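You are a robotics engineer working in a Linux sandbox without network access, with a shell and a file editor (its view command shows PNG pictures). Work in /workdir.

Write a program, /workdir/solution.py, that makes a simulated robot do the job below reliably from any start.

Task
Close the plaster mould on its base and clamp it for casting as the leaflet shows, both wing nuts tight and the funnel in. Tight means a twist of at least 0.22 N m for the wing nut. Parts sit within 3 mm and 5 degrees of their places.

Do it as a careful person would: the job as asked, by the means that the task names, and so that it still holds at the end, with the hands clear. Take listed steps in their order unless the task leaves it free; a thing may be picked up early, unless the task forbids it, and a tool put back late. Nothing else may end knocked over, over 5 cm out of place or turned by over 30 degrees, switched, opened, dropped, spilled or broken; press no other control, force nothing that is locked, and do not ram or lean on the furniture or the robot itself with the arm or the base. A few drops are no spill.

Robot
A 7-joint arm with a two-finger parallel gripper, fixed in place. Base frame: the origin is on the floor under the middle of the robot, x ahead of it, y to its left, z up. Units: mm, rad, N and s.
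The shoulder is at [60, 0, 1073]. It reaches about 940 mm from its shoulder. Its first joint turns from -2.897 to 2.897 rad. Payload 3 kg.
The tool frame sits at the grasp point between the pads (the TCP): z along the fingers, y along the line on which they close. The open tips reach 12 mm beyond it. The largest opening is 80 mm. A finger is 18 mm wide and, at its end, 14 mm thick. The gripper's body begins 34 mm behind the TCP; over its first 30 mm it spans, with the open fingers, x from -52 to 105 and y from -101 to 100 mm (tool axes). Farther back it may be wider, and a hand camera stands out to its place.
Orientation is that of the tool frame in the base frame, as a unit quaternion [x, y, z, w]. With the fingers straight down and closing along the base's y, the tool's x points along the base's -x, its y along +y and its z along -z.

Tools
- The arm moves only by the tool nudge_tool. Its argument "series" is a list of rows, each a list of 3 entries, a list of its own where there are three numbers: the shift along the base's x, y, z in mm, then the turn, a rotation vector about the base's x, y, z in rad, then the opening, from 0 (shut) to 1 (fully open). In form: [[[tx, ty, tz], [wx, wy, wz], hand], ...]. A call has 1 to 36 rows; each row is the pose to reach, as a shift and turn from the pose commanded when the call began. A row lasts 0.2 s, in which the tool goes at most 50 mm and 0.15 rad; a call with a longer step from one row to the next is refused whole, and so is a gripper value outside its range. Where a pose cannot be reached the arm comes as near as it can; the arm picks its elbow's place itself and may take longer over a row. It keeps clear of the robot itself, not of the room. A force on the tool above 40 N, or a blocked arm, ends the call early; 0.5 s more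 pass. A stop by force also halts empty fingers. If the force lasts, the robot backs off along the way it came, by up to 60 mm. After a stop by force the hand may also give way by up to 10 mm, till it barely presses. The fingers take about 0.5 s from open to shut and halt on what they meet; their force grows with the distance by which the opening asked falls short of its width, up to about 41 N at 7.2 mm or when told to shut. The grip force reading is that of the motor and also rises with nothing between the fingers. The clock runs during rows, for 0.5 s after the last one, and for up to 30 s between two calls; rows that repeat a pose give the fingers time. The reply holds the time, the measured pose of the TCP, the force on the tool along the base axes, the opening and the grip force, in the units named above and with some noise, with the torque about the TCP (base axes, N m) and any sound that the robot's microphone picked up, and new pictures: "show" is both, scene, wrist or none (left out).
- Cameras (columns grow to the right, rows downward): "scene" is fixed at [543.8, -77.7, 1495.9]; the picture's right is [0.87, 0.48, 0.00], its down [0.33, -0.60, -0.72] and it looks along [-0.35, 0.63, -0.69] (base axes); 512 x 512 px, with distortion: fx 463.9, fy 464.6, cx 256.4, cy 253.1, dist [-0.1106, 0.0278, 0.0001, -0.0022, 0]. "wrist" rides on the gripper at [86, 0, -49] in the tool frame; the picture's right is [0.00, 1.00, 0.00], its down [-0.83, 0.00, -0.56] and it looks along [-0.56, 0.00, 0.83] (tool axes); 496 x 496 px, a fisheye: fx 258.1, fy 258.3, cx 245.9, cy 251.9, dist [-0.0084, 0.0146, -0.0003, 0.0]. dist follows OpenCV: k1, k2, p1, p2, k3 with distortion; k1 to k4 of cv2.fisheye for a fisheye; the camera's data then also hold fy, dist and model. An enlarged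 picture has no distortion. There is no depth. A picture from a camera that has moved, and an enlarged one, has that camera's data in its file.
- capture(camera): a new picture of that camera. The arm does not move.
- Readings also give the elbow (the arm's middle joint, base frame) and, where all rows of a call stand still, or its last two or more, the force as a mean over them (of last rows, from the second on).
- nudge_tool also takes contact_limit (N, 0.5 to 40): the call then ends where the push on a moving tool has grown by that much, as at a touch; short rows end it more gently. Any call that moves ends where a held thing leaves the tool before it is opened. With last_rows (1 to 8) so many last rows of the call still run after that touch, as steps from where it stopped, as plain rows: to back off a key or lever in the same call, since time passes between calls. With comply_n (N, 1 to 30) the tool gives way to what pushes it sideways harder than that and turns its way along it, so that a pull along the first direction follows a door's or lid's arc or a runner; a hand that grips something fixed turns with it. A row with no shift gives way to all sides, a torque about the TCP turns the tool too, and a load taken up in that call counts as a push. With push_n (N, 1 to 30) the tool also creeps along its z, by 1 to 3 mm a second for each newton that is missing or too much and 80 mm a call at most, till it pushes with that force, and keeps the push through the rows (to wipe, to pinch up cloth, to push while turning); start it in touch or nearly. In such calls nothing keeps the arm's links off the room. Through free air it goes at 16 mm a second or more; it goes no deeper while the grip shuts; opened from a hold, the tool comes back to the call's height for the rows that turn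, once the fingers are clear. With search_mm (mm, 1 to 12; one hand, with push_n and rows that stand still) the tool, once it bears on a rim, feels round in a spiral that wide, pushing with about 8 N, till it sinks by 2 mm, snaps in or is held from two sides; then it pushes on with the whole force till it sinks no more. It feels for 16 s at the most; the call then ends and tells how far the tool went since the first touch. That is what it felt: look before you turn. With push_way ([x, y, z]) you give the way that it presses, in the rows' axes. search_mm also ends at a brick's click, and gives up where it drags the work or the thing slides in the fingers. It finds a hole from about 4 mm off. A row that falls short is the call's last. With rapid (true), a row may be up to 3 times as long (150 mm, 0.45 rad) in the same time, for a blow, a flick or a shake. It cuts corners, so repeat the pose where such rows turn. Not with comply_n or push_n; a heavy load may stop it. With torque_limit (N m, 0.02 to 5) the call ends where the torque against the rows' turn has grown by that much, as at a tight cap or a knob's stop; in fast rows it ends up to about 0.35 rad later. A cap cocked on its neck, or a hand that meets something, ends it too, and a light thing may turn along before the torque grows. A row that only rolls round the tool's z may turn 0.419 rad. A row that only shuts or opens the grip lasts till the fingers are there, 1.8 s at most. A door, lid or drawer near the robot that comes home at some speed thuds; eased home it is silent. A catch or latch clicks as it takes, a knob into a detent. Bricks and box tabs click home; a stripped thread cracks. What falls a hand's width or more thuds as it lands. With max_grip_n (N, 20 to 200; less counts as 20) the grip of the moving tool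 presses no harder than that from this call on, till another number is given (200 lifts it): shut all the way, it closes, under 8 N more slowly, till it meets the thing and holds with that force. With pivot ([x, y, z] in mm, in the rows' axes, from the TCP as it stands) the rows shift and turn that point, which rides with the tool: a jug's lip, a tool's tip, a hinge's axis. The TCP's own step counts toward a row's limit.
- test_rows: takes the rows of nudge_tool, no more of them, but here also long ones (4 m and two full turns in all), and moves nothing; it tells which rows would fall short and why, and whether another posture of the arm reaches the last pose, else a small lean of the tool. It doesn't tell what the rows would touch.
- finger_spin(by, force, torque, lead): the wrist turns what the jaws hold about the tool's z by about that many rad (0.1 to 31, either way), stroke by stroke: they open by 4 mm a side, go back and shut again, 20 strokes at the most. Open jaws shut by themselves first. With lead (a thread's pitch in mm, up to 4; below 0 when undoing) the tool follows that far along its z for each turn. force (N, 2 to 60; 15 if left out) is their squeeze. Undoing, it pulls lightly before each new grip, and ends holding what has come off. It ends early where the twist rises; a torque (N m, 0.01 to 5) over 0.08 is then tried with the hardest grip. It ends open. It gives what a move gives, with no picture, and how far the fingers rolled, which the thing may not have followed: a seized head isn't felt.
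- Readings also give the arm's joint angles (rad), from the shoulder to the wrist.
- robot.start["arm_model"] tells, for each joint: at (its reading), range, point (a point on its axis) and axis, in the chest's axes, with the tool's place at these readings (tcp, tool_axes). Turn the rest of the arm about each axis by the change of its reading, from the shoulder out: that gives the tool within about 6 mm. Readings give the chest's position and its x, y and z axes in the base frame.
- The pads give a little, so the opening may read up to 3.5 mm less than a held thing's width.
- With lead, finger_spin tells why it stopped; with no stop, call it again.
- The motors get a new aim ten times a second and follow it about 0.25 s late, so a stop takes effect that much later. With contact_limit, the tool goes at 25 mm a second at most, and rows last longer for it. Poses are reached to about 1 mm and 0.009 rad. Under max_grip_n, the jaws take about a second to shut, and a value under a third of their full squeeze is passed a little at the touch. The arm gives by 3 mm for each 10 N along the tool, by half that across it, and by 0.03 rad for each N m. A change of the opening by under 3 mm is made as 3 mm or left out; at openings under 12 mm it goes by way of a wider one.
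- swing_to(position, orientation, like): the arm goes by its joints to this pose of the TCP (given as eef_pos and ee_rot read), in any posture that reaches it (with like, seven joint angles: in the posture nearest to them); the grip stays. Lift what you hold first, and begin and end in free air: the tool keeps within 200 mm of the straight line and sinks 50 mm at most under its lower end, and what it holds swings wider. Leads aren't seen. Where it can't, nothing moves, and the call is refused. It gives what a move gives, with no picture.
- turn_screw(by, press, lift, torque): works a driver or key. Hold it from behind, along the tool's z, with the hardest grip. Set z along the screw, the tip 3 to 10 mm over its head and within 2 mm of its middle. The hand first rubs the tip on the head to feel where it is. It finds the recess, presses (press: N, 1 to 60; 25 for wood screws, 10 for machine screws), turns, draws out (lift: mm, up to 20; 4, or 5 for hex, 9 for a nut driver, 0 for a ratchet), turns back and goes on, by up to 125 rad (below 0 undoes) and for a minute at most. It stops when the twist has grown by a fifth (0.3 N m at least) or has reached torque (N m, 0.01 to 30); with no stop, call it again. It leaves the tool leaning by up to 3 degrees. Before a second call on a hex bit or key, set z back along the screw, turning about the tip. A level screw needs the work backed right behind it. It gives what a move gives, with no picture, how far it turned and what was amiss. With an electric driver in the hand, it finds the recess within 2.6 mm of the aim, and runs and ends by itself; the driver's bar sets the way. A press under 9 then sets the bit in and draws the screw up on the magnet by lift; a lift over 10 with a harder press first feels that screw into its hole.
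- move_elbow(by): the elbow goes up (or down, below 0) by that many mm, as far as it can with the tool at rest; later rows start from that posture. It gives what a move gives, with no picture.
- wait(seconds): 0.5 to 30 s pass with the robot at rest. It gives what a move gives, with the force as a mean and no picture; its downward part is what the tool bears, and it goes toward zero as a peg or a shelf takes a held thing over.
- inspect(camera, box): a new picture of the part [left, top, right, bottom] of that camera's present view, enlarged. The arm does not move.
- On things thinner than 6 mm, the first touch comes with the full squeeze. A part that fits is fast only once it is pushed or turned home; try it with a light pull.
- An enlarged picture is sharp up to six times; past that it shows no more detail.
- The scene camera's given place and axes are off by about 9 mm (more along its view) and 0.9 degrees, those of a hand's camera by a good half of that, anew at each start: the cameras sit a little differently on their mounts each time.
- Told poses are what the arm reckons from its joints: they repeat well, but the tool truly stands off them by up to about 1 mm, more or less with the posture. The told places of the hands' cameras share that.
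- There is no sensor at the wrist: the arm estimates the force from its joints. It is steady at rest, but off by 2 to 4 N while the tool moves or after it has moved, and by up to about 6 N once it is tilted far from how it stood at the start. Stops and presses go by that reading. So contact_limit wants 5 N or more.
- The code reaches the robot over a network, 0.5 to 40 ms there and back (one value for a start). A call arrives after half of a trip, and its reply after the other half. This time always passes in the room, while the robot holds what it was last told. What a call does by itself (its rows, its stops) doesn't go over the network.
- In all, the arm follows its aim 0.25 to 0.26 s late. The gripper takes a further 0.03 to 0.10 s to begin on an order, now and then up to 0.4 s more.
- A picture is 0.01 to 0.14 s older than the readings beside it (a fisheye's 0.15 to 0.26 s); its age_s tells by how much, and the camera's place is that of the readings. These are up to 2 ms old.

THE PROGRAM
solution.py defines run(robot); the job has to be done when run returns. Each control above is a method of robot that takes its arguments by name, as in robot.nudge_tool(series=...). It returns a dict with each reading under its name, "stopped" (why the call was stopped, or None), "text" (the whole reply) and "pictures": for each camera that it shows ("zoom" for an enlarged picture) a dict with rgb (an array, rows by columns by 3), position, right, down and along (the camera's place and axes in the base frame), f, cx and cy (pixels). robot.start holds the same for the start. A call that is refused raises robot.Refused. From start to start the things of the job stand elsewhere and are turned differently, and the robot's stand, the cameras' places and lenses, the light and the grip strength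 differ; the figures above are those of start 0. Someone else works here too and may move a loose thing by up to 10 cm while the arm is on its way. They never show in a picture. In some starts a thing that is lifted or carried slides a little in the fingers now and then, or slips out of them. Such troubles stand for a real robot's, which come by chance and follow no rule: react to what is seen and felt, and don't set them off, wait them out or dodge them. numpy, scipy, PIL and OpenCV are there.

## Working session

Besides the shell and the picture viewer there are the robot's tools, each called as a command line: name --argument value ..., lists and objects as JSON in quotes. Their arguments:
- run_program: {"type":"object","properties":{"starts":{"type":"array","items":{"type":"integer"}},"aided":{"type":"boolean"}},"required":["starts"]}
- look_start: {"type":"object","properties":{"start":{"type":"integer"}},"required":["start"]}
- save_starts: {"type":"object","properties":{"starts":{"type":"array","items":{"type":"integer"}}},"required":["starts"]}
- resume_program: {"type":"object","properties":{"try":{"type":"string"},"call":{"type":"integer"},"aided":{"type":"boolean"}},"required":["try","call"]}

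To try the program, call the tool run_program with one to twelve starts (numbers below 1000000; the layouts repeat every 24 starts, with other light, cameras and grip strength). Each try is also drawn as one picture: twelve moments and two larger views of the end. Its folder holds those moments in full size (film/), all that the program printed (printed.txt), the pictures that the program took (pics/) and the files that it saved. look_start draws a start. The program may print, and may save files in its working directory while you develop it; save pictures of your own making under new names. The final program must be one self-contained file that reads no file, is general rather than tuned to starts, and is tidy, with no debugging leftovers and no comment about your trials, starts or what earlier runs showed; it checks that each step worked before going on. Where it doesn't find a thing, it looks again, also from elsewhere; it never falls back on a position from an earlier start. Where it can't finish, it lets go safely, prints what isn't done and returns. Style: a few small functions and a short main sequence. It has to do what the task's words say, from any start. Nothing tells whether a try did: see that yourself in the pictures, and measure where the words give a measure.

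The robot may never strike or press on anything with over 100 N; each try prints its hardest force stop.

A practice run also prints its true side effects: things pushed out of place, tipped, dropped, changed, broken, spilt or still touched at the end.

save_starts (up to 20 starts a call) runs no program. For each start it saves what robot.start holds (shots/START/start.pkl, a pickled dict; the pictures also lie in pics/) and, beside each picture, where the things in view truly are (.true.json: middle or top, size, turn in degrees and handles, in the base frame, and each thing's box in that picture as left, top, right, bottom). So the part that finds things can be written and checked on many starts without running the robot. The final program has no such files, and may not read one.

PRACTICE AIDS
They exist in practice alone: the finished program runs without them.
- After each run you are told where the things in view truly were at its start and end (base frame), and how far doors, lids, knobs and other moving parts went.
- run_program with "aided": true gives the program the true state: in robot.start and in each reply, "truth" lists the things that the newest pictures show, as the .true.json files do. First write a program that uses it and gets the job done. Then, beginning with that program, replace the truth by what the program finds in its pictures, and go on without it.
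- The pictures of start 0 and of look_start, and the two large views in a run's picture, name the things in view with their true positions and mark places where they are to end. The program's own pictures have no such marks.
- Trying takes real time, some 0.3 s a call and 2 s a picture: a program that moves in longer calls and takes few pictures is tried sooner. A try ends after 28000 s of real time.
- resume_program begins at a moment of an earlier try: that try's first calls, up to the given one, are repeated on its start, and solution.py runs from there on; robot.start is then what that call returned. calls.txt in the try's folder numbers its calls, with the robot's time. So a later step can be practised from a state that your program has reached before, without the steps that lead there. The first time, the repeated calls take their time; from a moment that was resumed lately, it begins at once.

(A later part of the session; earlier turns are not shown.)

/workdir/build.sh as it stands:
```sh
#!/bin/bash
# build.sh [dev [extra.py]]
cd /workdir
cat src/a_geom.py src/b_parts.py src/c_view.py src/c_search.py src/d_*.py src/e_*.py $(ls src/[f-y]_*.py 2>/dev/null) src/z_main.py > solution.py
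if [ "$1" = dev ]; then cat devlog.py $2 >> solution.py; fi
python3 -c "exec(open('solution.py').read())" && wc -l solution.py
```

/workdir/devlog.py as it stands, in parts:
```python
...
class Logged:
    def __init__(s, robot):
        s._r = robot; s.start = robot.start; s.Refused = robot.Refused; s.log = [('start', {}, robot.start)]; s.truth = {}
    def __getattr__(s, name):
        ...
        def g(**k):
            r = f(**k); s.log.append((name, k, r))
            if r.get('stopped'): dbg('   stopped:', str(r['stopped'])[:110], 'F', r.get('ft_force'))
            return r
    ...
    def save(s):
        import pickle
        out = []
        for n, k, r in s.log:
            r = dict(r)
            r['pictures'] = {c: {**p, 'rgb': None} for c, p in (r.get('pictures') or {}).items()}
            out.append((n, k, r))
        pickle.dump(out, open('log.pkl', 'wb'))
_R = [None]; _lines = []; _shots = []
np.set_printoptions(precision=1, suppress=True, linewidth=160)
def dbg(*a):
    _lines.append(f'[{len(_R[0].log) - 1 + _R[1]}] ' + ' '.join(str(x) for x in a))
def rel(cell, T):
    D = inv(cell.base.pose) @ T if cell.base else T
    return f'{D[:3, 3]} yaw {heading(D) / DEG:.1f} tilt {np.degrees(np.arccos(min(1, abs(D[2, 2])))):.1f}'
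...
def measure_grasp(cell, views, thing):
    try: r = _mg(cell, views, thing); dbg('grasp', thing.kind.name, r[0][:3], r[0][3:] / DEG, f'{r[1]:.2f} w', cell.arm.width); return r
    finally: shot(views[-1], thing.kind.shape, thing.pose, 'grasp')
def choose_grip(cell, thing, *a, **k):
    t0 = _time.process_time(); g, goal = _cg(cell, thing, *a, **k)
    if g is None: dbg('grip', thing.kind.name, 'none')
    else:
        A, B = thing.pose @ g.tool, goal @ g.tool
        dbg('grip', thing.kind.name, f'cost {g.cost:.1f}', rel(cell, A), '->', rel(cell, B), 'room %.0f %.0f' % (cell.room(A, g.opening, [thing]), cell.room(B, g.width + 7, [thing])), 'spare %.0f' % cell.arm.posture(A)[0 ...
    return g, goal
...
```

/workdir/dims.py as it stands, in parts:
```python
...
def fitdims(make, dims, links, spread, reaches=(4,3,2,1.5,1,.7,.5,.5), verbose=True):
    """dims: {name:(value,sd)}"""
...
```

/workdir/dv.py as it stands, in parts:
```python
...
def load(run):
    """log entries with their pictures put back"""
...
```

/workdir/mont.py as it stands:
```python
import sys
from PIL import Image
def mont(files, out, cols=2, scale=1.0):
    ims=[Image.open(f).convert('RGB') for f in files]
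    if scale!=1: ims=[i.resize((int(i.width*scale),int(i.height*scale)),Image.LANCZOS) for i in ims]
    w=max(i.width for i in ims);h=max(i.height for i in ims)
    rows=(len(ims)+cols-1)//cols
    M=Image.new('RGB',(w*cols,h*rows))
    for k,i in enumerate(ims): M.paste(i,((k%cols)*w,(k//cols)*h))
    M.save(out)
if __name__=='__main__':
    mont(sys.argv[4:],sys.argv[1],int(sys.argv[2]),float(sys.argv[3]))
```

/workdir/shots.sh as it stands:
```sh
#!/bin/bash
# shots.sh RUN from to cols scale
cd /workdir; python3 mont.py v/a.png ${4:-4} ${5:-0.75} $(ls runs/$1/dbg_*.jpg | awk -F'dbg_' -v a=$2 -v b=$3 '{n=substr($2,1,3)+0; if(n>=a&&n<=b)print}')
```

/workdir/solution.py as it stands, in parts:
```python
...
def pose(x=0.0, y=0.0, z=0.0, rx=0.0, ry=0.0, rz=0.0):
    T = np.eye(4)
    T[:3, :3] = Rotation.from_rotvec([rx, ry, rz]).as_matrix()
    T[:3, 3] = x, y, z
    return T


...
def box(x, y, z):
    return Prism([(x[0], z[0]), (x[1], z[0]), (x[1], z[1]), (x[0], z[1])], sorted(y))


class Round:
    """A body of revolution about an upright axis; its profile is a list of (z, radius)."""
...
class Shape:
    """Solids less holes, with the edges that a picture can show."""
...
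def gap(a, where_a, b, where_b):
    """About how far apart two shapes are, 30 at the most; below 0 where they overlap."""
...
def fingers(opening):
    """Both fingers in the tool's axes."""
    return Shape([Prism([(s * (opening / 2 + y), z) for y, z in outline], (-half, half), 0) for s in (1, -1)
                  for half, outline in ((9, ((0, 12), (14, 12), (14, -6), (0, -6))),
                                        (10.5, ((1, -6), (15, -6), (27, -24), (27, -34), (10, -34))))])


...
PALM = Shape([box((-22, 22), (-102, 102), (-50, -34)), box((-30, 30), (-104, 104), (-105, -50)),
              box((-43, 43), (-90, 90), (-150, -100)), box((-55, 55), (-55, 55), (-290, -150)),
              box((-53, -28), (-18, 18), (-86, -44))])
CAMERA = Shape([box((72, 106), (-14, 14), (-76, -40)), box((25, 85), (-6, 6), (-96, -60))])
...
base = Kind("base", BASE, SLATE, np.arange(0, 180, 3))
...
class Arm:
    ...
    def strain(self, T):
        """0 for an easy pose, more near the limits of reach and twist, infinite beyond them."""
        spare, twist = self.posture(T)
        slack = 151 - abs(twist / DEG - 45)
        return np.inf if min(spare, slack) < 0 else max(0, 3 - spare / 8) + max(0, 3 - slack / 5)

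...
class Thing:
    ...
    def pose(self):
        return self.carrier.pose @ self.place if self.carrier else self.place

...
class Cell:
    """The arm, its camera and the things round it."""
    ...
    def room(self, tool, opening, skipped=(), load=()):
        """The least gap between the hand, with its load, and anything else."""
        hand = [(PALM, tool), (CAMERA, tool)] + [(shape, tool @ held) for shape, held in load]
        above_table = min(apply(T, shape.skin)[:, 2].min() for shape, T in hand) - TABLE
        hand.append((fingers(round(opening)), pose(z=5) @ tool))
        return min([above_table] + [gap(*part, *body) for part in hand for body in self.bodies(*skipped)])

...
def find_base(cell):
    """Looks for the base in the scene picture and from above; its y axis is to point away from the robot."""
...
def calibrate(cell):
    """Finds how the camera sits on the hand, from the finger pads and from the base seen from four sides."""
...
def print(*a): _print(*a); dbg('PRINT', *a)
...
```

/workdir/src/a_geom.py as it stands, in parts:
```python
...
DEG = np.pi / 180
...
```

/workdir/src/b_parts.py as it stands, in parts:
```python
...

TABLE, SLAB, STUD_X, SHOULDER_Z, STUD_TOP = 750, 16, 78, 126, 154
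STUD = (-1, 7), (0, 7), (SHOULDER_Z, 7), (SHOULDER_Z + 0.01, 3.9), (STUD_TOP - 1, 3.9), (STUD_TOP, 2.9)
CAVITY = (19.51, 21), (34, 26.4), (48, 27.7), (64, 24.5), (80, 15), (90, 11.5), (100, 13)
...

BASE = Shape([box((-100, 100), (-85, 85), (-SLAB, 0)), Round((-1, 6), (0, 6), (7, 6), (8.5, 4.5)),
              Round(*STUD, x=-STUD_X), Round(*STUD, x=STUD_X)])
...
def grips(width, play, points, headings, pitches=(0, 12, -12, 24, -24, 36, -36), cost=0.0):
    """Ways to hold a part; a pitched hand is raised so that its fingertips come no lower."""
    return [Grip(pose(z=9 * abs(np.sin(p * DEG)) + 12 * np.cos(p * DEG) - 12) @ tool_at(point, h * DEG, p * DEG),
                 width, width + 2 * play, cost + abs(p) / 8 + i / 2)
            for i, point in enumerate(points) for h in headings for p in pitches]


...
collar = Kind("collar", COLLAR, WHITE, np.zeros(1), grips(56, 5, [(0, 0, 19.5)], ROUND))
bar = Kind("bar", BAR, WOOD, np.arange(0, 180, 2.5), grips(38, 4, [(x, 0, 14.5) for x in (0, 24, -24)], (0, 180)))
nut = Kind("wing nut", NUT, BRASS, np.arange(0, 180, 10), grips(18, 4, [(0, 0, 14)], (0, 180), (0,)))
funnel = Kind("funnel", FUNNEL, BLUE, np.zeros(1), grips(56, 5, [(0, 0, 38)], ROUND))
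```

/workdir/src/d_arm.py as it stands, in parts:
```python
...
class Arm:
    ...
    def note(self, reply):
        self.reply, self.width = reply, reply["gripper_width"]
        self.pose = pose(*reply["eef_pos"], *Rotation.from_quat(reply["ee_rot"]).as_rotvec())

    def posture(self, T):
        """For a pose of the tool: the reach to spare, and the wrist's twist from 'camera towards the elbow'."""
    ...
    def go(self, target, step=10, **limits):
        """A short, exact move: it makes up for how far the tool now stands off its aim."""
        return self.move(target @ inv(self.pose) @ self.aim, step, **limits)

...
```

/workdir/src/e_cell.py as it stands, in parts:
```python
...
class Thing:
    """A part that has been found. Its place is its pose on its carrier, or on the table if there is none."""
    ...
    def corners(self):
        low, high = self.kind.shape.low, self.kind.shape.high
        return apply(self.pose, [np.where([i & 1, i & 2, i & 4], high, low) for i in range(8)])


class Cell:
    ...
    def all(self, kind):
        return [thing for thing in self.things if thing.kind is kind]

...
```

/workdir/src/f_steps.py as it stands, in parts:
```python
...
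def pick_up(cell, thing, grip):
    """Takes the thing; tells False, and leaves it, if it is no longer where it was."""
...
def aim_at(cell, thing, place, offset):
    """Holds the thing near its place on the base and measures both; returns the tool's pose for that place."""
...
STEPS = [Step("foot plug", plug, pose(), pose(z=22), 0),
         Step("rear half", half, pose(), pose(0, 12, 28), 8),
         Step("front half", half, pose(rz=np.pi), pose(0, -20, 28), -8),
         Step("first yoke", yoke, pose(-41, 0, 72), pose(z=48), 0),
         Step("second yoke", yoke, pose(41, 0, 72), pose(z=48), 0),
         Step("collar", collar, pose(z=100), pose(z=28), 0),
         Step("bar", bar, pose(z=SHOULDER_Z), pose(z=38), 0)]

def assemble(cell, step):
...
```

```bash
cd /workdir && cat > t11.py <<'E'
exec(open('dims.py').read()); exec(open('solution.py').read().split('# ---- development only')[0])
import dv
class End(BaseException): pass
class Fake:
    def __init__(s, L): s.L = L; s.start = L[0][2]; s.i = 0
    def __getattr__(s, name):
        def g(**k):
            s.i += 1
            return s.L[s.i][2]
        return g
def make(a,b,zt,zb,a2,sh,top,sx):
    ST=(-1,7),(0,7),(sh,7),(sh+.01,3.9),(top-1,3.9),(top,2.9)
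    S=Shape([box((-a,a),(-b,b),(zb,zt)),Round((-1, 6), (0, 6), (7, 6), (8.5, 4.5)),Round(*ST,x=-sx),Round(*ST,x=sx)])
    return S
for run in ['009_start11','008_start2','008_start4','008_start6']:
    L=dv.load(run); cell=Cell(Fake(L)); views=[]
    look=cell.look
    def lk(*a):
        v=look(*a); views.append(v); return v
    cell.look=lk
    find_base(cell); calibrate(cell); V=views[-4:]
    slab=cell.base.pose; print(run,slab[:3,3],cell.mount[:3,3]-cell.told_mount[:3,3])
    links=[]
    for i,v in enumerate(V):
        v.camera=v.tool@cell.mount
        links.append((v,lambda x,v=v,i=i: inv(v.tool@pose(*x[9+6*i:15+6*i])@cell.mount@pose(*x[:6]))@slab@pose(x[6],x[7],0,rz=x[8])))
    x,sh=fitdims(make,dict(a=(100,2),b=(85,2),zt=(0,3),zb=(-16,3),a2=(0,1),sh=(126,3),top=(154,3),sx=(78,1)),links,[.3,.3,.3,.002,.002,.002,2,2,.01]+[.2,.2,.2,.0005,.0005,.0005]*4,reaches=(3,2,1.5,1,.7,.5))
    print(x[:9])
E
python3 t11.py
```

```text
009_start11 [360.1  530.64 765.84] [-3.78 -0.12  4.21]
   a=99.99±0.17 b=84.67±0.15 zt=-0.17±0.32 zb=-18.35±0.58 a2=0.00±1.00 sh=126.76±0.25 top=153.26±0.25 sx=78.25±0.11 | med miss 0.138 sup 0.81
[ 0.03 -0.09 -0.04  0.    0.   -0.   -0.07  0.07  0.  ]
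008_start2 [325.59 565.26 765.61] [-1.68  0.85  0.22]
   a=100.20±0.17 b=84.80±0.16 zt=-0.55±0.32 zb=-17.66±0.57 a2=0.00±1.00 sh=127.05±0.24 top=153.58±0.23 sx=78.23±0.11 | med miss 0.103 sup 0.83
[ 0.04 -0.16 -0.08  0.    0.   -0.   -0.    0.06  0.  ]
008_start4 [359.42 529.89 765.05] [ 2.17 -1.13  3.18]
   a=99.90±0.20 b=84.20±0.17 zt=-0.13±0.41 zb=-17.20±0.59 a2=0.00±1.00 sh=126.91±0.30 top=153.37±0.29 sx=78.12±0.13 | med miss 0.179 sup 0.77
[-0.01  0.12 -0.06  0.    0.   -0.   -0.16  0.08  0.  ]
008_start6 [431.21 600.83 766.01] [0.56 2.94 0.59]
   a=100.12±0.17 b=84.75±0.16 zt=-0.27±0.34 zb=-17.41±0.55 a2=0.00±1.00 sh=127.08±0.25 top=153.57±0.24 sx=78.19±0.12 | med miss 0.090 sup 0.85
[ 0.03 -0.13 -0.06  0.    0.   -0.    0.02  0.08  0.  ]
```

```bash
cd /workdir && python3 - <<'E'
import re
p='src/b_parts.py'; s=open(p).read()
s=s.replace("TABLE, SLAB, STUD_X, SHOULDER_Z, STUD_TOP = 750, 16, 78, 126, 154","TABLE, SLAB, STUD_X, SHOULDER_Z, STUD_TOP = 750, 18, 78, 125, 152")
s=s.replace("STUD = (-1, 7), (0, 7),","STUD = (-3, 7), (0, 7),")
s=s.replace("box((-100, 100), (-85, 85), (-SLAB, 0)), Round((-1, 6), (0, 6), (7, 6), (8.5, 4.5)),","box((-100, 100), (-85, 85), (-SLAB, -1.8)), Round((-3, 6), (0, 6), (5.5, 6), (7, 4.5)),")
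open(p,'w').write(s)
p='src/f_steps.py'; s=open(p).read()
s=s.replace('pose(z=SHOULDER_Z), pose(z=38), 0)]','pose(z=126), pose(z=36), 0)]')
open(p,'w').write(s)
p='devlog.py'; s=open(p).read()
s=s.replace("""            r = f(**k); s.log.append((name, k, r))
""","""            s.states[len(s.log) - 1 + _R[1]] = _state()
            r = f(**k); s.log.append((name, k, r))
""")
s=s.replace("s.truth = {}","s.states = {}")
s=s.replace("        pickle.dump(out, open('log.pkl', 'wb'))\n","        pickle.dump(out, open('log.pkl', 'wb'))\n        s.states[len(s.log) - 1 + _R[1]] = _state(); pickle.dump(s.states, open('states.pkl', 'wb'))\n")
s=s.replace("_R = [None];","""_C = [None]
_init = Cell.__init__
def _ini(s, robot): _init(s, robot); _C[0] = s
Cell.__init__ = _ini
def _state():
    c = _C[0]
    if c is None: return None
    return dict(things=[(t.kind.name, 'arm' if t.carrier is c.arm else 'base' if t.carrier else None, t.place.tolist(), {k: v for k, v in vars(t).items() if k not in ('kind', 'carrier', 'place')}) for t in c.things],
                mount=c.mount.tolist(), told_mount=c.told_mount.tolist(), white=None if c.white is None else c.white.tolist(), aim=c.arm.aim.tolist(), opening=float(c.arm.opening),
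                lens={k: np.asarray(v).tolist() for k, v in c.lens.items() if k != 'rgb'}, shoulder=c.arm.shoulder.tolist())
def restore(robot, S):
    c = Cell.__new__(Cell); a = Arm.__new__(Arm); a.robot = c.robot = robot; c.arm = a
    a.note(robot.wait(seconds=0.5)); a.aim, a.opening, a.shoulder = np.array(S['aim']), S['opening'], np.array(S['shoulder'])
    c.lens, c.mount, c.told_mount, c.white = S['lens'], np.array(S['mount']), np.array(S['told_mount']), np.array(S['white'])
    kinds = {k.name: k for k in globals().values() if isinstance(k, Kind)}
    c.things = [Thing(kinds[n], np.array(p)) for n, _, p, _ in S['things']]; c.base = c.things[0]
    for t, (_, car, _, more) in zip(c.things, S['things']): t.carrier = {'arm': a, 'base': c.base, None: None}[car]; vars(t).update(more)
    _C[0] = c
    return c
_R = [None];""")
open(p,'w').write(s)
open('mkres.py','w').write('''"""mkres.py RUN CALL body.py -> res.py (state after that call + body)"""
import sys, pickle
run, call, body = sys.argv[1], int(sys.argv[2]), sys.argv[3]
S = pickle.load(open(f'runs/{run}/states.pkl', 'rb'))[call]
open('res.py', 'w').write(f'from numpy import array\\nFROM = {call}\\nSTATE = {S!r}\\n' + open(body).read())
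''')
E
./build.sh dev
```

```text
965 solution.py
```

run_program --starts '[11,2,4]' --aided true

```text
start 11: the program ran to its end; ended at 230 s after 121 calls; force stops 0; side effects: none; picture: runs/010_start11/film.png
truly, at the start (base frame, mm): plaster foot plug middle [122.0, 555.0, 761.0], turned 153.0 degrees; plaster mould half middle [305.0, 740.0, 802.0], turned -86.0 degrees; plaster mould half middle [584.0, 365.0, 802.0], turned 153.0 degrees; mould yoke middle [415.0, 287.0, 773.0], turned -104.0 degrees; mould yoke middle [506.0, 444.0, 773.0], turned -73.0 degrees; plaster collar middle [107.0, 647.0, 763.0], turned 51.0 degrees; clamp bar middle [262.0, 431.0, 758.0], turned -55.0 degrees; slip funnel middle [134.0, 726.0, 788.0], turned 138.0 degrees; wing nut middle [180.0, 684.0, 791.0], turned 48.0 degrees; wing nut middle [216.0, 651.0, 791.0], turned 48.0 degrees; funnel rest middle [171.0, 692.0, 768.0], turned -42.0 degrees; casting base middle [361.0, 530.0, 835.0], turned -45.0 degrees
truly, at the end (base frame, mm): plaster mould half middle [374.0, 543.0, 820.0], turned -45.0 degrees; plaster mould half middle [348.0, 517.0, 820.0], turned 135.0 degrees; mould yoke middle [331.0, 560.0, 864.0], turned 135.0 degrees; mould yoke middle [389.0, 502.0, 864.0], turned 135.0 degrees; plaster collar middle [361.0, 531.0, 881.0], turned -24.0 degrees; clamp bar middle [262.0, 431.0, 758.0], turned -55.0 degrees; slip funnel middle [134.0, 726.0, 788.0], turned 138.0 degrees; wing nut middle [180.0, 684.0, 791.0], turned 48.0 degrees; wing nut middle [216.0, 651.0, 791.0], turned 48.0 degrees; casting base middle [361.0, 530.0, 835.0], turned -45.0 degrees; funnel rest middle [171.0, 692.0, 768.0], turned -42.0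 degrees; leaflet middle [500.0, 819.0, 883.0], turned -41.0 degrees
truly, parts that move: spares box back clip turns from 0 (shut) to 120 (open) degrees: 0 at the start, 0 to 0 on the way, 0 at the end
foot plug True [-0.4  0.3  0. ] [-1.5, 1.0, 1.4]
   True [ 0.1 -0.6 -0.2] 0.21624401766915038
rear half True [-0.2  0.   0.2] [-0.2, 0.8, -1.6]
   True [-0.2 -0.3 -0.2] 0.07463276873429017
front half True [-0.2  0.7 -0.6] [-3.7, -1.6, 5.0]
   True [ 0.3 -0.2 -0.4] 0.22155659048753348
first yoke True [-41.1   0.3  71.6] [-1.2, 0.2, 1.4]
   True [-41.8   0.5  72. ] 0.49633872193640777
second yoke True [40.7  0.9 72. ] [-2.0, 0.7, 11.1]
   True [40.1  0.8 72. ] 0.24127577025580055
collar True [ -0.5   0.7 100. ] [0.0, 0.1, 1.8]
   True [-0.8  0.6 99.7] 0.30503752977418336
get('trial', _run)(robot)
         ~~~~~~~~~~~~~~~~~~~~~~~~~~~~^^^^^^^
  File "solution.py", line 865, in run
    assemble(cell, step)
    ~~~~~~~~^^^^^^^^^^^^
  File "solution.py", line 841, in assemble
    raise Trouble(f"no way to take the {kind.name}")
<run_path>.Trouble: no way to take the bar

start 2: the program ran to its end; ended at 103 s after 52 calls; force stops 0; side effects: none; picture: runs/010_start2/film.png
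truly, at the start (base frame, mm): plaster foot plug middle [437.0, 655.0, 761.0], turned 164.0 degrees; plaster mould half middle [226.0, 834.0, 802.0], turned 44.0 degrees; plaster mould half middle [518.0, 478.0, 802.0], turned -64.0 degrees; mould yoke middle [493.0, 294.0, 773.0], turned -86.0 degrees; mould yoke middle [431.0, 390.0, 773.0], turned 33.0 degrees; plaster collar middle [181.0, 521.0, 763.0], turned 145.0 degrees; clamp bar middle [293.0, 383.0, 758.0], turned -50.0 degrees; slip funnel middle [114.0, 750.0, 788.0], turned 125.0 degrees; wing nut middle [150.0, 700.0, 791.0], turned 35.0 degrees; wing nut middle [178.0, 661.0, 791.0], turned 35.0 degrees; casting base middle [325.0, 566.0, 835.0], turned -45.0 degrees
truly, at the end (base frame, mm): plaster foot plug middle [326.0, 566.0, 779.0], turned -45.0 degrees; plaster mould half middle [226.0, 834.0, 802.0], turned 44.0 degrees; plaster mould half middle [338.0, 579.0, 820.0], turned -45.0 degrees; mould yoke middle [493.0, 294.0, 773.0], turned -86.0 degrees; mould yoke middle [431.0, 390.0, 773.0], turned 33.0 degrees; plaster collar middle [181.0, 521.0, 763.0], turned 145.0 degrees; clamp bar middle [293.0, 383.0, 758.0], turned -50.0 degrees; slip funnel middle [114.0, 750.0, 788.0], turned 125.0 degrees; wing nut middle [150.0, 700.0, 791.0], turned 35.0 degrees; wing nut middle [178.0, 661.0, 791.0], turned 35.0 degrees; casting base middle [325.0, 566.0, 835.0], turned -45.0 degrees; funnel rest middle [143.0, 710.0, 768.0], turned -55.0 degrees; leaflet middle [505.0, 824.0, 883.0], turned -45.0 degrees
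truly, parts that move: spares box back clip turns from 0 (shut) to 120 (open) degrees: 0 at the start, 0 to 0 on the way, 0 at the end; rib box back clip turns from 0 (shut) to 120 (open) degrees: 0 at the start, 0 to 0 on the way, 0 at the end; tool box back clip turns from 0 (shut) to 120 (open) degrees: 0 at the start, 0 to 0 on the way, 0 at the end
foot plug True [0.3 1.1 0.4] [-0.8, -0.7, -1.8]
   True [ 0.   0.6 -0.2] 0.3507071189976258
rear half True [-0.5  0.3 -0.2] [-1.8, -1.3, 5.4]
   True [-0.5  0.1 -0.2] 0.08879606858386314
ial', _run)(robot)
         ~~~~~~~~~~~~~~~~~~~~~~~~~~~~^^^^^^^
  File "solution.py", line 865, in run
    assemble(cell, step)
    ~~~~~~~~^^^^^^^^^^^^
  File "solution.py", line 841, in assemble
    raise Trouble(f"no way to take the {kind.name}")
<run_path>.Trouble: no way to take the mould half

start 4: the program ran to its end; ended at 108 s after 52 calls; force stops 0; side effects: none; picture: runs/010_start4/film.png
truly, at the start (base frame, mm): plaster foot plug middle [168.0, 567.0, 761.0], turned 150.0 degrees; plaster mould half middle [235.0, 784.0, 802.0], turned -72.0 degrees; plaster mould half middle [662.0, 341.0, 802.0], turned -54.0 degrees; mould yoke middle [452.0, 352.0, 773.0], turned 14.0 degrees; mould yoke middle [577.0, 449.0, 773.0], turned 160.0 degrees; plaster collar middle [61.0, 653.0, 763.0], turned 34.0 degrees; clamp bar middle [280.0, 427.0, 758.0], turned -40.0 degrees; slip funnel middle [134.0, 729.0, 788.0], turned 142.0 degrees; wing nut middle [183.0, 691.0, 791.0], turned 52.0 degrees; wing nut middle [221.0, 661.0, 791.0], turned 52.0 degrees; casting base middle [361.0, 530.0, 835.0], turned -45.0 degrees; funnel rest middle [174.0, 698.0, 768.0], turned -38.0 degrees
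truly, at the end (base frame, mm): plaster foot plug middle [360.0, 531.0, 779.0], turned 45.0 degrees; plaster mould half middle [235.0, 784.0, 802.0], turned -72.0 degrees; plaster mould half middle [374.0, 544.0, 820.0], turned -45.0 degrees; mould yoke middle [452.0, 352.0, 773.0], turned 14.0 degrees; mould yoke middle [577.0, 449.0, 773.0], turned 160.0 degrees; plaster collar middle [61.0, 653.0, 763.0], turned 34.0 degrees; clamp bar middle [280.0, 427.0, 758.0], turned -40.0 degrees; slip funnel middle [134.0, 729.0, 788.0], turned 142.0 degrees; wing nut middle [183.0, 691.0, 791.0], turned 52.0 degrees; wing nut middle [221.0, 661.0, 791.0], turned 52.0 degrees; casting base middle [361.0, 530.0, 835.0], turned -45.0 degrees; funnel rest middle [174.0, 698.0, 768.0], turned -38.0 degrees; leaflet middle [558.0, 786.0, 883.0], turned -48.0 degrees
truly, parts that move: spares box back clip turns from 0 (shut) to 120 (open) degrees: 0 at the start, 0 to 0 on the way, 0 at the end
foot plug True [-0.5  0.1 -0.4] [-2.0, -1.9, 1.1]
   True [-0.8  0.4 -0.3] 0.22678508937527175
rear half True [0.4 0.2 0.6] [-0.2, 2.1, 7.0]
   True [-0.4  1.  -0.1] 0.0865625862533231
ial', _run)(robot)
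         ~~~~~~~~~~~~~~~~~~~~~~~~~~~~^^^^^^^
  File "solution.py", line 865, in run
    assemble(cell, step)
    ~~~~~~~~^^^^^^^^^^^^
  File "solution.py", line 841, in assemble
    raise Trouble(f"no way to take the {kind.name}")
<run_path>.Trouble: no way to take the mould half
```

```bash
cd /workdir && tail -32 runs/010_start11/dbg.txt | head -22; grep -l test_rows runs/*/calls.txt; sed -i 's/for x in (0, 24, -24)\], (0, 180)))/for x in (0, 24, -24, 45, -45, 62, -62, 78, -78)], (0, 180)))/' src/b_parts.py
cat > x1.py <<'E'
def trial(robot):
    cell = restore(robot, STATE); arm = cell.arm
    for rows in ([[[0,0,50],[0,0,0],1],[[900,0,50],[0,0,0],1],[[0,0,50],[0,0,0],1]], [[[0,0,50],[0,0,3],1],[[0,0,50],[0,0,6],1]], [[[0,0,50],[0,0,0],1]]):
        r = robot.test_rows(series=rows); dbg({k: v for k, v in r.items()})
    assemble(cell, STEPS[-1])
E
python3 mkres.py 010_start11 121 x1.py && ./build.sh dev res.py
```

```text
[87] grip yoke cost 0.5 [179.   69.7  29.3] yaw -118.4 tilt 0.0 -> [ 41. -33. 119.] yaw 90.0 tilt 0.0 room 30 7 spare 138 0.2s
[89] spot yoke 1 0.81 next 0.64 [162.9  40.8 -19.1] yaw -27.9 tilt 0.0 
[89] grip yoke cost 0.0 [178.3  70.   27.9] yaw 62.1 tilt 0.0 -> [ 41. -33. 119.] yaw -90.0 tilt 0.0 room 30 7 spare 137 0.2s
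[91] spot yoke 1 0.91 next 0.63 [163.   40.7 -19.7] yaw -28.0 tilt 0.0 
[98] grasp yoke [ 0.9 -0.  -0.4] [ 0.1 -0.4 -0.3] 0.83 w 15.2
[98] measure base  0.77 by [0.2 0.1 0.3] [-0.   0.   0.1]  
[100] PRINT second yoke True [40.7  0.9 72. ] [-2.0, 0.7, 11.1]
[105] measure base  0.77 by [-0.2 -0.  -0.2] [-0. -0. -0.]  
[105] measure yoke  0.90 by [-0.3  0.3 -0. ] [0.2 0.2 0.2] [40.1  0.8 72. ] yaw -179.8 tilt 0.0 
[105] PRINT    True [40.1  0.8 72. ] 0.24127577025580055
[105] grip collar cost 1.5 [-262.5  -97.     3. ] yaw 74.8 tilt 12.0 -> [  0.   -0.  121.1] yaw -0.0 tilt 12.0 room 12 7 spare 164 2.9s
[107] spot collar 1 0.91 next 0.24 [-262.2  -95.3  -19.4] yaw -0.2 tilt 0.1 
[114] grasp collar [-0.5 -0.1 -0.3] [ 0.1 -0.2  0. ] 0.87 w 55.4
[114] measure base  0.87 by [ 0.4  0.1 -0.1] [-0.  -0.1 -0.1]  
[116]    stopped: stopped in row 13: the force on the tool changed by as much as was asked; the commanded pose now lies on the r F [0.0, 0.1, 1.8]
[116] PRINT collar True [ -0.5   0.7 100. ] [0.0, 0.1, 1.8]
[121] measure base  0.83 by [-0.  -0.   0.3] [0. 0. 0.]  
[121] measure collar  0.81 by [ 0.  -0.2 -0.4] [-0.2  0.1 -0. ] [-0.8  0.6 99.7] yaw -74.7 tilt 0.2 
[121] PRINT    True [-0.8  0.6 99.7] 0.30503752977418336
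[121] grip bar none
[121] Traceback (most recent call last):
  File "solution.py", line 962, in run
973 solution.py
```

resume_program --try "010_start11" --call 121 --aided true

```text
start 11: the program ran to its end; ended at 263 s after 20 calls; force stops 0; side effects: none; picture: runs/011_start11/film.png
truly, at the start (base frame, mm): plaster foot plug middle [122.0, 555.0, 761.0], turned 153.0 degrees; plaster mould half middle [305.0, 740.0, 802.0], turned -86.0 degrees; plaster mould half middle [584.0, 365.0, 802.0], turned 153.0 degrees; mould yoke middle [415.0, 287.0, 773.0], turned -104.0 degrees; mould yoke middle [506.0, 444.0, 773.0], turned -73.0 degrees; plaster collar middle [107.0, 647.0, 763.0], turned 51.0 degrees; clamp bar middle [262.0, 431.0, 758.0], turned -55.0 degrees; slip funnel middle [134.0, 726.0, 788.0], turned 138.0 degrees; wing nut middle [180.0, 684.0, 791.0], turned 48.0 degrees; wing nut middle [216.0, 651.0, 791.0], turned 48.0 degrees; funnel rest middle [171.0, 692.0, 768.0], turned -42.0 degrees; casting base middle [361.0, 530.0, 835.0], turned -45.0 degrees
truly, at the end (base frame, mm): plaster foot plug middle [360.0, 530.0, 779.0], turned -177.0 degrees; plaster mould half middle [374.0, 543.0, 820.0], turned -45.0 degrees; plaster mould half middle [348.0, 517.0, 820.0], turned 135.0 degrees; mould yoke middle [331.0, 560.0, 864.0], turned 135.0 degrees; mould yoke middle [389.0, 502.0, 864.0], turned 135.0 degrees; plaster collar middle [361.0, 531.0, 881.0], turned -24.0 degrees; clamp bar middle [361.0, 530.0, 902.0], turned 135.0 degrees; slip funnel middle [134.0, 726.0, 788.0], turned 138.0 degrees; wing nut middle [180.0, 684.0, 791.0], turned 48.0 degrees; wing nut middle [216.0, 651.0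, 791.0], turned 48.0 degrees; casting base middle [361.0, 530.0, 835.0], turned -45.0 degrees; funnel rest middle [171.0, 692.0, 768.0], turned -42.0 degrees; leaflet middle [500.0, 819.0, 883.0], turned -41.0 degrees
truly, parts that move: spares box back clip turns from 0 (shut) to 120 (open) degrees: 0 at the start, 0 to 0 on the way, 0 at the end
bar True [ -0.4   0.5 126.8] [0.0, 1.4, 0.7]
   True [  1.   -0.1 126. ] 0.546507159704013
```

```bash
cd /workdir && cat runs/011_start11/dbg.txt | cut -c1-900; ./shots.sh 011_start11 0 999 3 0.9
```

```text
[123] {'stopped': None, 'text': 'would fall short: row 2, 3 (row 2: the arm is stretched; short by 605.0 mm and 0.0 rad; another posture of the arm reaches the last pose)', 'would fall short': 'row 2, 3 (row 2: the arm is stretched; short by 605.0 mm and 0.0 rad; another posture of the arm reaches the last pose)', 'truth': [{'name': 'plaster foot plug', 'centre': [360.0, 530.0, 779.0], 'size': [48.0, 48.0, 21.0], 'yaw': -177.0, 'tilt': 0, 'foot_top_z': [768.0, 789.0]}, {'name': 'plaster mould half', 'centre': [374.0, 543.0, 820.0], 'size': [104.0, 47.0, 105.0], 'yaw': -45.0, 'tilt': 0, 'foot_top_z': [768.0, 873.0]}, {'name': 'plaster mould half', 'centre': [348.0, 517.0, 820.0], 'size': [104.0, 47.0, 105.0], 'yaw': 135.0, 'tilt': 0, 'foot_top_z': [768.0, 873.0]}, {'name': 'mould yoke', 'centre': [331.0, 560.0, 864.0], 'size': [16.0, 103.0, 47.0], 'yaw': 135.0, 'tilt': 0, 'foot_top_z': [8
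[124] {'stopped': None, 'text': 'would fall short: row 2 (row 2: joint 2, 7 at its end (1 is at the shoulder); short by 1.0 mm and 2.95 rad; another posture of the arm reaches the last pose)', 'would fall short': 'row 2 (row 2: joint 2, 7 at its end (1 is at the shoulder); short by 1.0 mm and 2.95 rad; another posture of the arm reaches the last pose)', 'truth': [{'name': 'plaster foot plug', 'centre': [360.0, 530.0, 779.0], 'size': [48.0, 48.0, 21.0], 'yaw': -177.0, 'tilt': 0, 'foot_top_z': [768.0, 789.0]}, {'name': 'plaster mould half', 'centre': [374.0, 543.0, 820.0], 'size': [104.0, 47.0, 105.0], 'yaw': -45.0, 'tilt': 0, 'foot_top_z': [768.0, 873.0]}, {'name': 'plaster mould half', 'centre': [348.0, 517.0, 820.0], 'size': [104.0, 47.0, 105.0], 'yaw': 135.0, 'tilt': 0, 'foot_top_z': [768.0, 873.0]}, {'name': 'mould yoke', 'centre': [331.0, 560.0, 864.0], 'size': [16.0, 103.0, 47.0], '
[125] {'stopped': None, 'text': 'every row is in reach', 'every row is in reach': '', 'truth': [{'name': 'plaster foot plug', 'centre': [360.0, 530.0, 779.0], 'size': [48.0, 48.0, 21.0], 'yaw': -177.0, 'tilt': 0, 'foot_top_z': [768.0, 789.0]}, {'name': 'plaster mould half', 'centre': [374.0, 543.0, 820.0], 'size': [104.0, 47.0, 105.0], 'yaw': -45.0, 'tilt': 0, 'foot_top_z': [768.0, 873.0]}, {'name': 'plaster mould half', 'centre': [348.0, 517.0, 820.0], 'size': [104.0, 47.0, 105.0], 'yaw': 135.0, 'tilt': 0, 'foot_top_z': [768.0, 873.0]}, {'name': 'mould yoke', 'centre': [331.0, 560.0, 864.0], 'size': [16.0, 103.0, 47.0], 'yaw': 135.0, 'tilt': 0, 'foot_top_z': [841.0, 888.0]}, {'name': 'mould yoke', 'centre': [389.0, 502.0, 864.0], 'size': [16.0, 103.0, 47.0], 'yaw': 135.0, 'tilt': 0, 'foot_top_z': [841.0, 888.0]}, {'name': 'plaster collar', 'centre': [361.0, 531.0, 881.0], 'size': [56.0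,
[125] grip bar cost 5.5 [  77.1 -153.8   -1.9] yaw 170.4 tilt 12.0 -> [-78.    0.  142.1] yaw -0.0 tilt 12.0 room 19 14 spare 354 0.9s
[127] spot bar 1 0.86 next 0.50 [  -0.1 -139.8  -18.1] yaw 170.3 tilt 0.0 
[134] grasp bar [-0.1 -0.4  0.4] [ 0.1  0.7 -0.3] 0.89 w 38.0
[134] measure base  0.81 by [ 0.6 -0.5 -1.1] [ 0.  -0.  -0.1]  
[136]    stopped: stopped in row 16: the force on the tool changed by as much as was asked; the commanded pose now lies on the r F [0.0, 1.4, 0.7]
[136] PRINT bar True [ -0.4   0.5 126.8] [0.0, 1.4, 0.7]
[141] measure base  0.88 by [-1.1  0.6  0.6] [-0. -0.  0.]  
[141] measure bar  0.89 by [ 1.3 -0.7 -0.9] [-0.1  0.5  0.2] [  1.   -0.1 126. ] yaw 0.5 tilt 0.0 
[141] PRINT    True [  1.   -0.1 126. ] 0.546507159704013
[141] cpu 2
```

View /workdir/v/a.png

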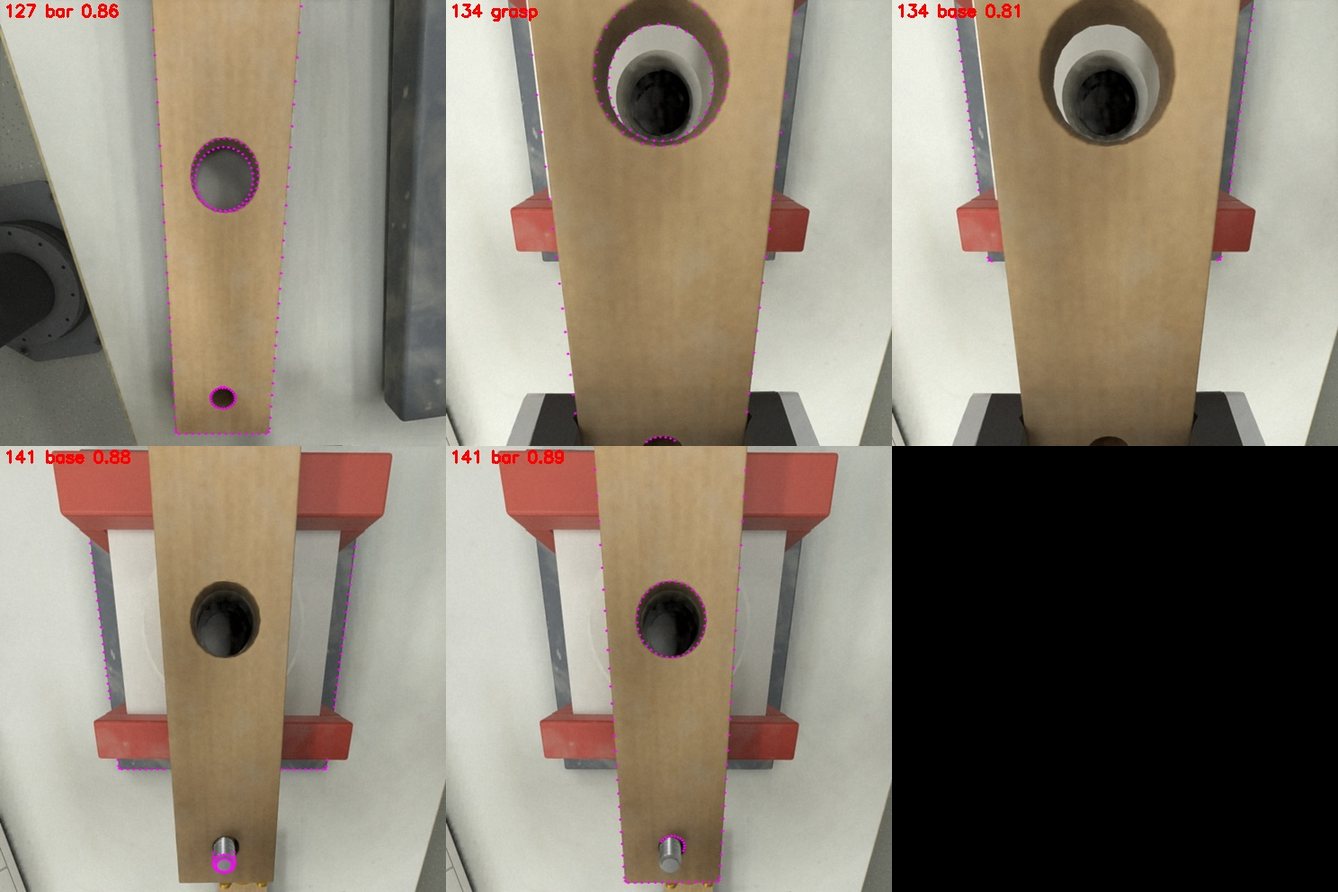

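```bash
cd /workdir && sed -i 's/grips(18, 4, \[(0, 0, 14)\], (0, 180), (0,)))/grips(40, 5, [(0, 0, 21)], (90, 270), (0,)))/' src/b_parts.py
cat > x1.py <<'E'
def say(cell, tag):
    r = cell.arm.reply; tr = [(t['centre'], t['yaw'], t['tilt'], t['foot_top_z']) for t in r.get('truth') or [] if t['name'] == 'wing nut' and t['centre'][2] > 850]
    dbg(tag, rel(cell, cell.arm.pose), 'w', r['gripper_width'], 'F', r['ft_force'], 'M', r['moment'], 'j7', r['joint angles'][6], r.get('sound'), tr)
def trial(robot):
    cell = restore(robot, STATE); arm = cell.arm
    place = pose(78, 0, 150)
    goals = [cell.base.pose @ place @ pose(rz=t * DEG) for t in range(0, 360, 30)]
    def ok(T): return -90 < arm.posture(T)[1] / DEG < 190
    for _ in range(3):
        thing = min([t for t in cell.all(nut)], key=lambda t: norm(t.pose[:3, 3] - cell.all(funnel)[0].pose[:3, 3]))
        grip = nut.grips[0]
        gs = [g for g in goals if 120 < arm.posture(g @ grip.tool)[1] / DEG < 160]
        grip, goal = choose_grip(cell, thing, nut.grips[:1], gs)
        if pick_up(cell, thing, grip): break
    place = inv(cell.base.pose) @ goal
    tool = aim_at(cell, thing, place, pose(z=14))
    arm.go(pose(z=5) @ tool); say(cell, 'over')
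    arm.go(pose(z=-8) @ tool, 1.5, contact_limit=6); say(cell, 'down')
    arm.note(robot.wait(seconds=0.5)); say(cell, 'rest')
    v = [cell.look(thing.corners())]; measure_grasp(cell, v, thing); dbg(rel(cell, thing.pose), arm.reply['text'])
E
python3 mkres.py 011_start11 141 x1.py && ./build.sh dev res.py
```

```text
988 solution.py
```

resume_program --try "011_start11" --call 141 --aided true

```text
start 11: the program ran to its end; ended at 264 s after 1 calls; force stops 0; side effects: none; picture: runs/012_start11/film.png
truly, at the start (base frame, mm): plaster foot plug middle [122.0, 555.0, 761.0], turned 153.0 degrees; plaster mould half middle [305.0, 740.0, 802.0], turned -86.0 degrees; plaster mould half middle [584.0, 365.0, 802.0], turned 153.0 degrees; mould yoke middle [415.0, 287.0, 773.0], turned -104.0 degrees; mould yoke middle [506.0, 444.0, 773.0], turned -73.0 degrees; plaster collar middle [107.0, 647.0, 763.0], turned 51.0 degrees; clamp bar middle [262.0, 431.0, 758.0], turned -55.0 degrees; slip funnel middle [134.0, 726.0, 788.0], turned 138.0 degrees; wing nut middle [180.0, 684.0, 791.0], turned 48.0 degrees; wing nut middle [216.0, 651.0, 791.0], turned 48.0 degrees; funnel rest middle [171.0, 692.0, 768.0], turned -42.0 degrees; casting base middle [361.0, 530.0, 835.0], turned -45.0 degrees
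truly, at the end (base frame, mm): plaster foot plug middle [360.0, 530.0, 779.0], turned -177.0 degrees; plaster mould half middle [374.0, 543.0, 820.0], turned -45.0 degrees; plaster mould half middle [348.0, 517.0, 820.0], turned 135.0 degrees; mould yoke middle [331.0, 560.0, 864.0], turned 135.0 degrees; mould yoke middle [389.0, 502.0, 864.0], turned 135.0 degrees; plaster collar middle [361.0, 531.0, 881.0], turned -24.0 degrees; clamp bar middle [361.0, 530.0, 902.0], turned 135.0 degrees; slip funnel middle [134.0, 726.0, 788.0], turned 138.0 degrees; wing nut middle [180.0, 684.0, 791.0], turned 48.0 degrees; wing nut middle [216.0, 651.0, 791.0], turned 48.0 degrees; casting base middle [361.0, 530.0, 835.0], turned -45.0 degrees; funnel rest middle [171.0, 692.0, 768.0], turned -42.0 degrees; leaflet middle [500.0, 819.0, 883.0], turned -41.0 degrees
~~~~~~~~~~^^^^^^^
  File "solution.py", line 982, in trial
    if pick_up(cell, thing, grip): break
       ~~~~~~~^^^^^^^^^^^^^^^^^^^
  File "solution.py", line 757, in pick_up
    arm.opening = grip.opening
                  ^^^^^^^^^^^^
AttributeError: 'NoneType' object has no attribute 'opening'
```

```bash
cd /workdir && cat > t12.py <<'E'
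exec(open('solution.py').read())
class R:
    def wait(s, **k): return {'gripper_width':40,'eef_pos':[0,0,0],'ee_rot':[0,0,0,1]}
cell=restore(R(),STATE); arm=cell.arm
for t in cell.all(nut):
  for g in nut.grips:
    T=t.pose@g.tool
    print(rel(cell,T),arm.posture(T),arm.strain(T),cell.room(T,g.opening,[t]),[(o.kind.name,[round(gap(s,T,o.kind.shape,o.pose),1) for s in (PALM,CAMERA,fingers(50))]) for o in cell.things if not o.carrier])
E
python3 t12.py
```

```text
[-187.9  -18.5   33.6] yaw -177.4 tilt 0.0 (np.float64(127.7810090774916), np.float64(-2.0774192872904726)) inf 13.9999105661433 [('base', [30.0, 30.0, 30.0]), ('leaflet', [30.0, 30.0, 30.0]), ('rest', [30.0, 30.0, np.float64(9.0)]), ('funnel', [30.0, np.float64(21.0), 30.0]), ('wing nut', [30.0, 30.0, np.float64(5.0)]), ('wing nut', [30.0, 30.0, np.float64(28.7)])]Traceback (most recent call last):
  File "/workdir/t12.py", line 8, in <module>
    print(rel(cell,T),arm.posture(T),arm.strain(T),cell.room(T,g.opening,[t]),[(o.kind.name,[round(gap(s,T,o.kind.shape,o.pose),1) for s in (PALM,CAMERA,fingers(50))]) for o in cell.things if not o.carrier])
    ~~~~~^^^^^^^^^^^^^^^^^^^^^^^^^^^^^^^^^^^^^^^^^^^^^^^^^^^^^^^^^^^^^^^^^^^^^^^^^^^^^^^^^^^^^^^^^^^^^^^^^^^^^^^^^^^^^^^^^^^^^^^^^^^^^^^^^^^^^^^^^^^^^^^^^^^^^^^^^^^^^^^^^^^^^^^^^^^^^^^^^^^^^^^^^^^^^^^^^^^^^^
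  File "<string>", line 957, in print
  File "<string>", line 912, in dbg
AttributeError: 'NoneType' object has no attribute 'log'
```

```bash
cd /workdir && sed -i 's/grip = nut.grips\[0\]/grip = nut.grips[1]/; s/nut.grips\[:1\]/nut.grips[1:]/' x1.py && python3 mkres.py 011_start11 141 x1.py && ./build.sh dev res.py
```

```text
988 solution.py
```

resume_program --try "011_start11" --call 141 --aided true

```text
start 11: the program ran to its end; ended at 281 s after 14 calls; force stops 0; side effects: mo nut is still touched; picture: runs/013_start11/film.png
truly, at the start (base frame, mm): plaster foot plug middle [122.0, 555.0, 761.0], turned 153.0 degrees; plaster mould half middle [305.0, 740.0, 802.0], turned -86.0 degrees; plaster mould half middle [584.0, 365.0, 802.0], turned 153.0 degrees; mould yoke middle [415.0, 287.0, 773.0], turned -104.0 degrees; mould yoke middle [506.0, 444.0, 773.0], turned -73.0 degrees; plaster collar middle [107.0, 647.0, 763.0], turned 51.0 degrees; clamp bar middle [262.0, 431.0, 758.0], turned -55.0 degrees; slip funnel middle [134.0, 726.0, 788.0], turned 138.0 degrees; wing nut middle [180.0, 684.0, 791.0], turned 48.0 degrees; wing nut middle [216.0, 651.0, 791.0], turned 48.0 degrees; funnel rest middle [171.0, 692.0, 768.0], turned -42.0 degrees; casting base middle [361.0, 530.0, 835.0], turned -45.0 degrees
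truly, at the end (base frame, mm): plaster mould half middle [374.0, 543.0, 820.0], turned -45.0 degrees; plaster mould half middle [348.0, 517.0, 820.0], turned 135.0 degrees; mould yoke middle [331.0, 560.0, 864.0], turned 135.0 degrees; mould yoke middle [390.0, 502.0, 864.0], turned 135.0 degrees; plaster collar middle [361.0, 531.0, 881.0], turned -24.0 degrees; clamp bar middle [361.0, 530.0, 902.0], turned 135.0 degrees; slip funnel middle [134.0, 726.0, 788.0], turned 138.0 degrees; wing nut middle [416.0, 475.0, 929.0], turned 105.0 degrees; casting base middle [361.0, 530.0, 835.0], turned -45.0 degrees; leaflet middle [500.0, 819.0, 883.0], turned -41.0 degrees; funnel rest middle [171.0, 692.0, 768.0], turned -42.0 degrees; blue picture tile middle [686.0, 177.0, 757.0], turned -140.0 degrees; spares box back clip middle [848.0, 452.0, 836.0], turned to 0.0 degrees (shut 0.0, open 120.0)
truly, parts that move: spares box back clip turns from 0 (shut) to 120 (open) degrees: 0 at the start, 0 to 0 on the way, 0 at the end
```

```bash
cd /workdir && cat runs/013_start11/dbg.txt | cut -c1-400; ./shots.sh 013_start11 0 999 2 1
```

```text
[142] grip wing nut cost 0.0 [-236.   -20.6   33.6] yaw 1.8 tilt 0.0 -> [ 78.   0. 171.] yaw 60.0 tilt 0.0 room 14 20 spare 103 0.1s
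[144] spot wing nut 1 0.80 next 0.61 [-235.6  -19.6   11.9] yaw 92.7 tilt 0.0 
[151] grasp wing nut [-0.5 -0.1  1.7] [-0.   0.6  0. ] 0.84 w 38.9
[151] measure base  0.76 by [-0.1  0.2  0.2] [ 0.1  0.2 -0. ]  
[152] over [ 78.3   0.6 177.6] yaw 60.0 tilt 0.4 w 38.9 F [0.2, 0.0, 0.9] M [-0.06, 0.15, 0.1] j7 -2.217 None [([416.0, 475.0, 934.0], 105.0, 0, [923.0, 946.0])]
[153]    stopped: stopped in row 5: the force on the tool changed by as much as was asked; the commanded pose now lies on the ro F [0.5, 1.0, 1.2]
[153] down [ 78.1   0.3 172.3] yaw 60.0 tilt 0.4 w 38.9 F [0.5, 1.0, 1.2] M [-0.19, 0.16, 0.04] j7 -2.211 None [([416.0, 475.0, 929.0], 105.0, 0, [917.0, 940.0])]
[154] rest [ 78.1   0.3 172.3] yaw 60.0 tilt 0.4 w 38.9 F [0.6, 0.9, 0.8] M [-0.19, 0.16, 0.04] j7 -2.211 None [([416.0, 475.0, 929.0], 105.0, 0, [917.0, 940.0])]
[155] grasp wing nut [-0.3  0.1  0.2] [-0.  -0.1  0. ] 0.85 w 38.9
[155] [ 77.6  -0.5 149.4] yaw 150.1 tilt 0.1 time: 281.0
eef_pos: [416.2, 475.6, 939.7]
ee_rot: [0.991, 0.131, -0.004, 0.0]
ft_force: [0.6, 0.9, 0.8]
mean force: [0.47, 0.98, 1.06]
moment: [-0.19, 0.16, 0.04]
gripper_width: 38.9
gripper_force: 42.9
joint angles: [0.145, 0.429, 0.829, 2.016, -0.403, 0.873, -2.211]
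elbow: [232.3, 87.2, 1337.0]
chest position: [0.1, -0.0, 1072.8]
chest axes: [[1.0, 0.0, 0.0], [0.0, 1.0, 0.0], [0.0, 0.0, 1.0]]
[155] cpu 1
```

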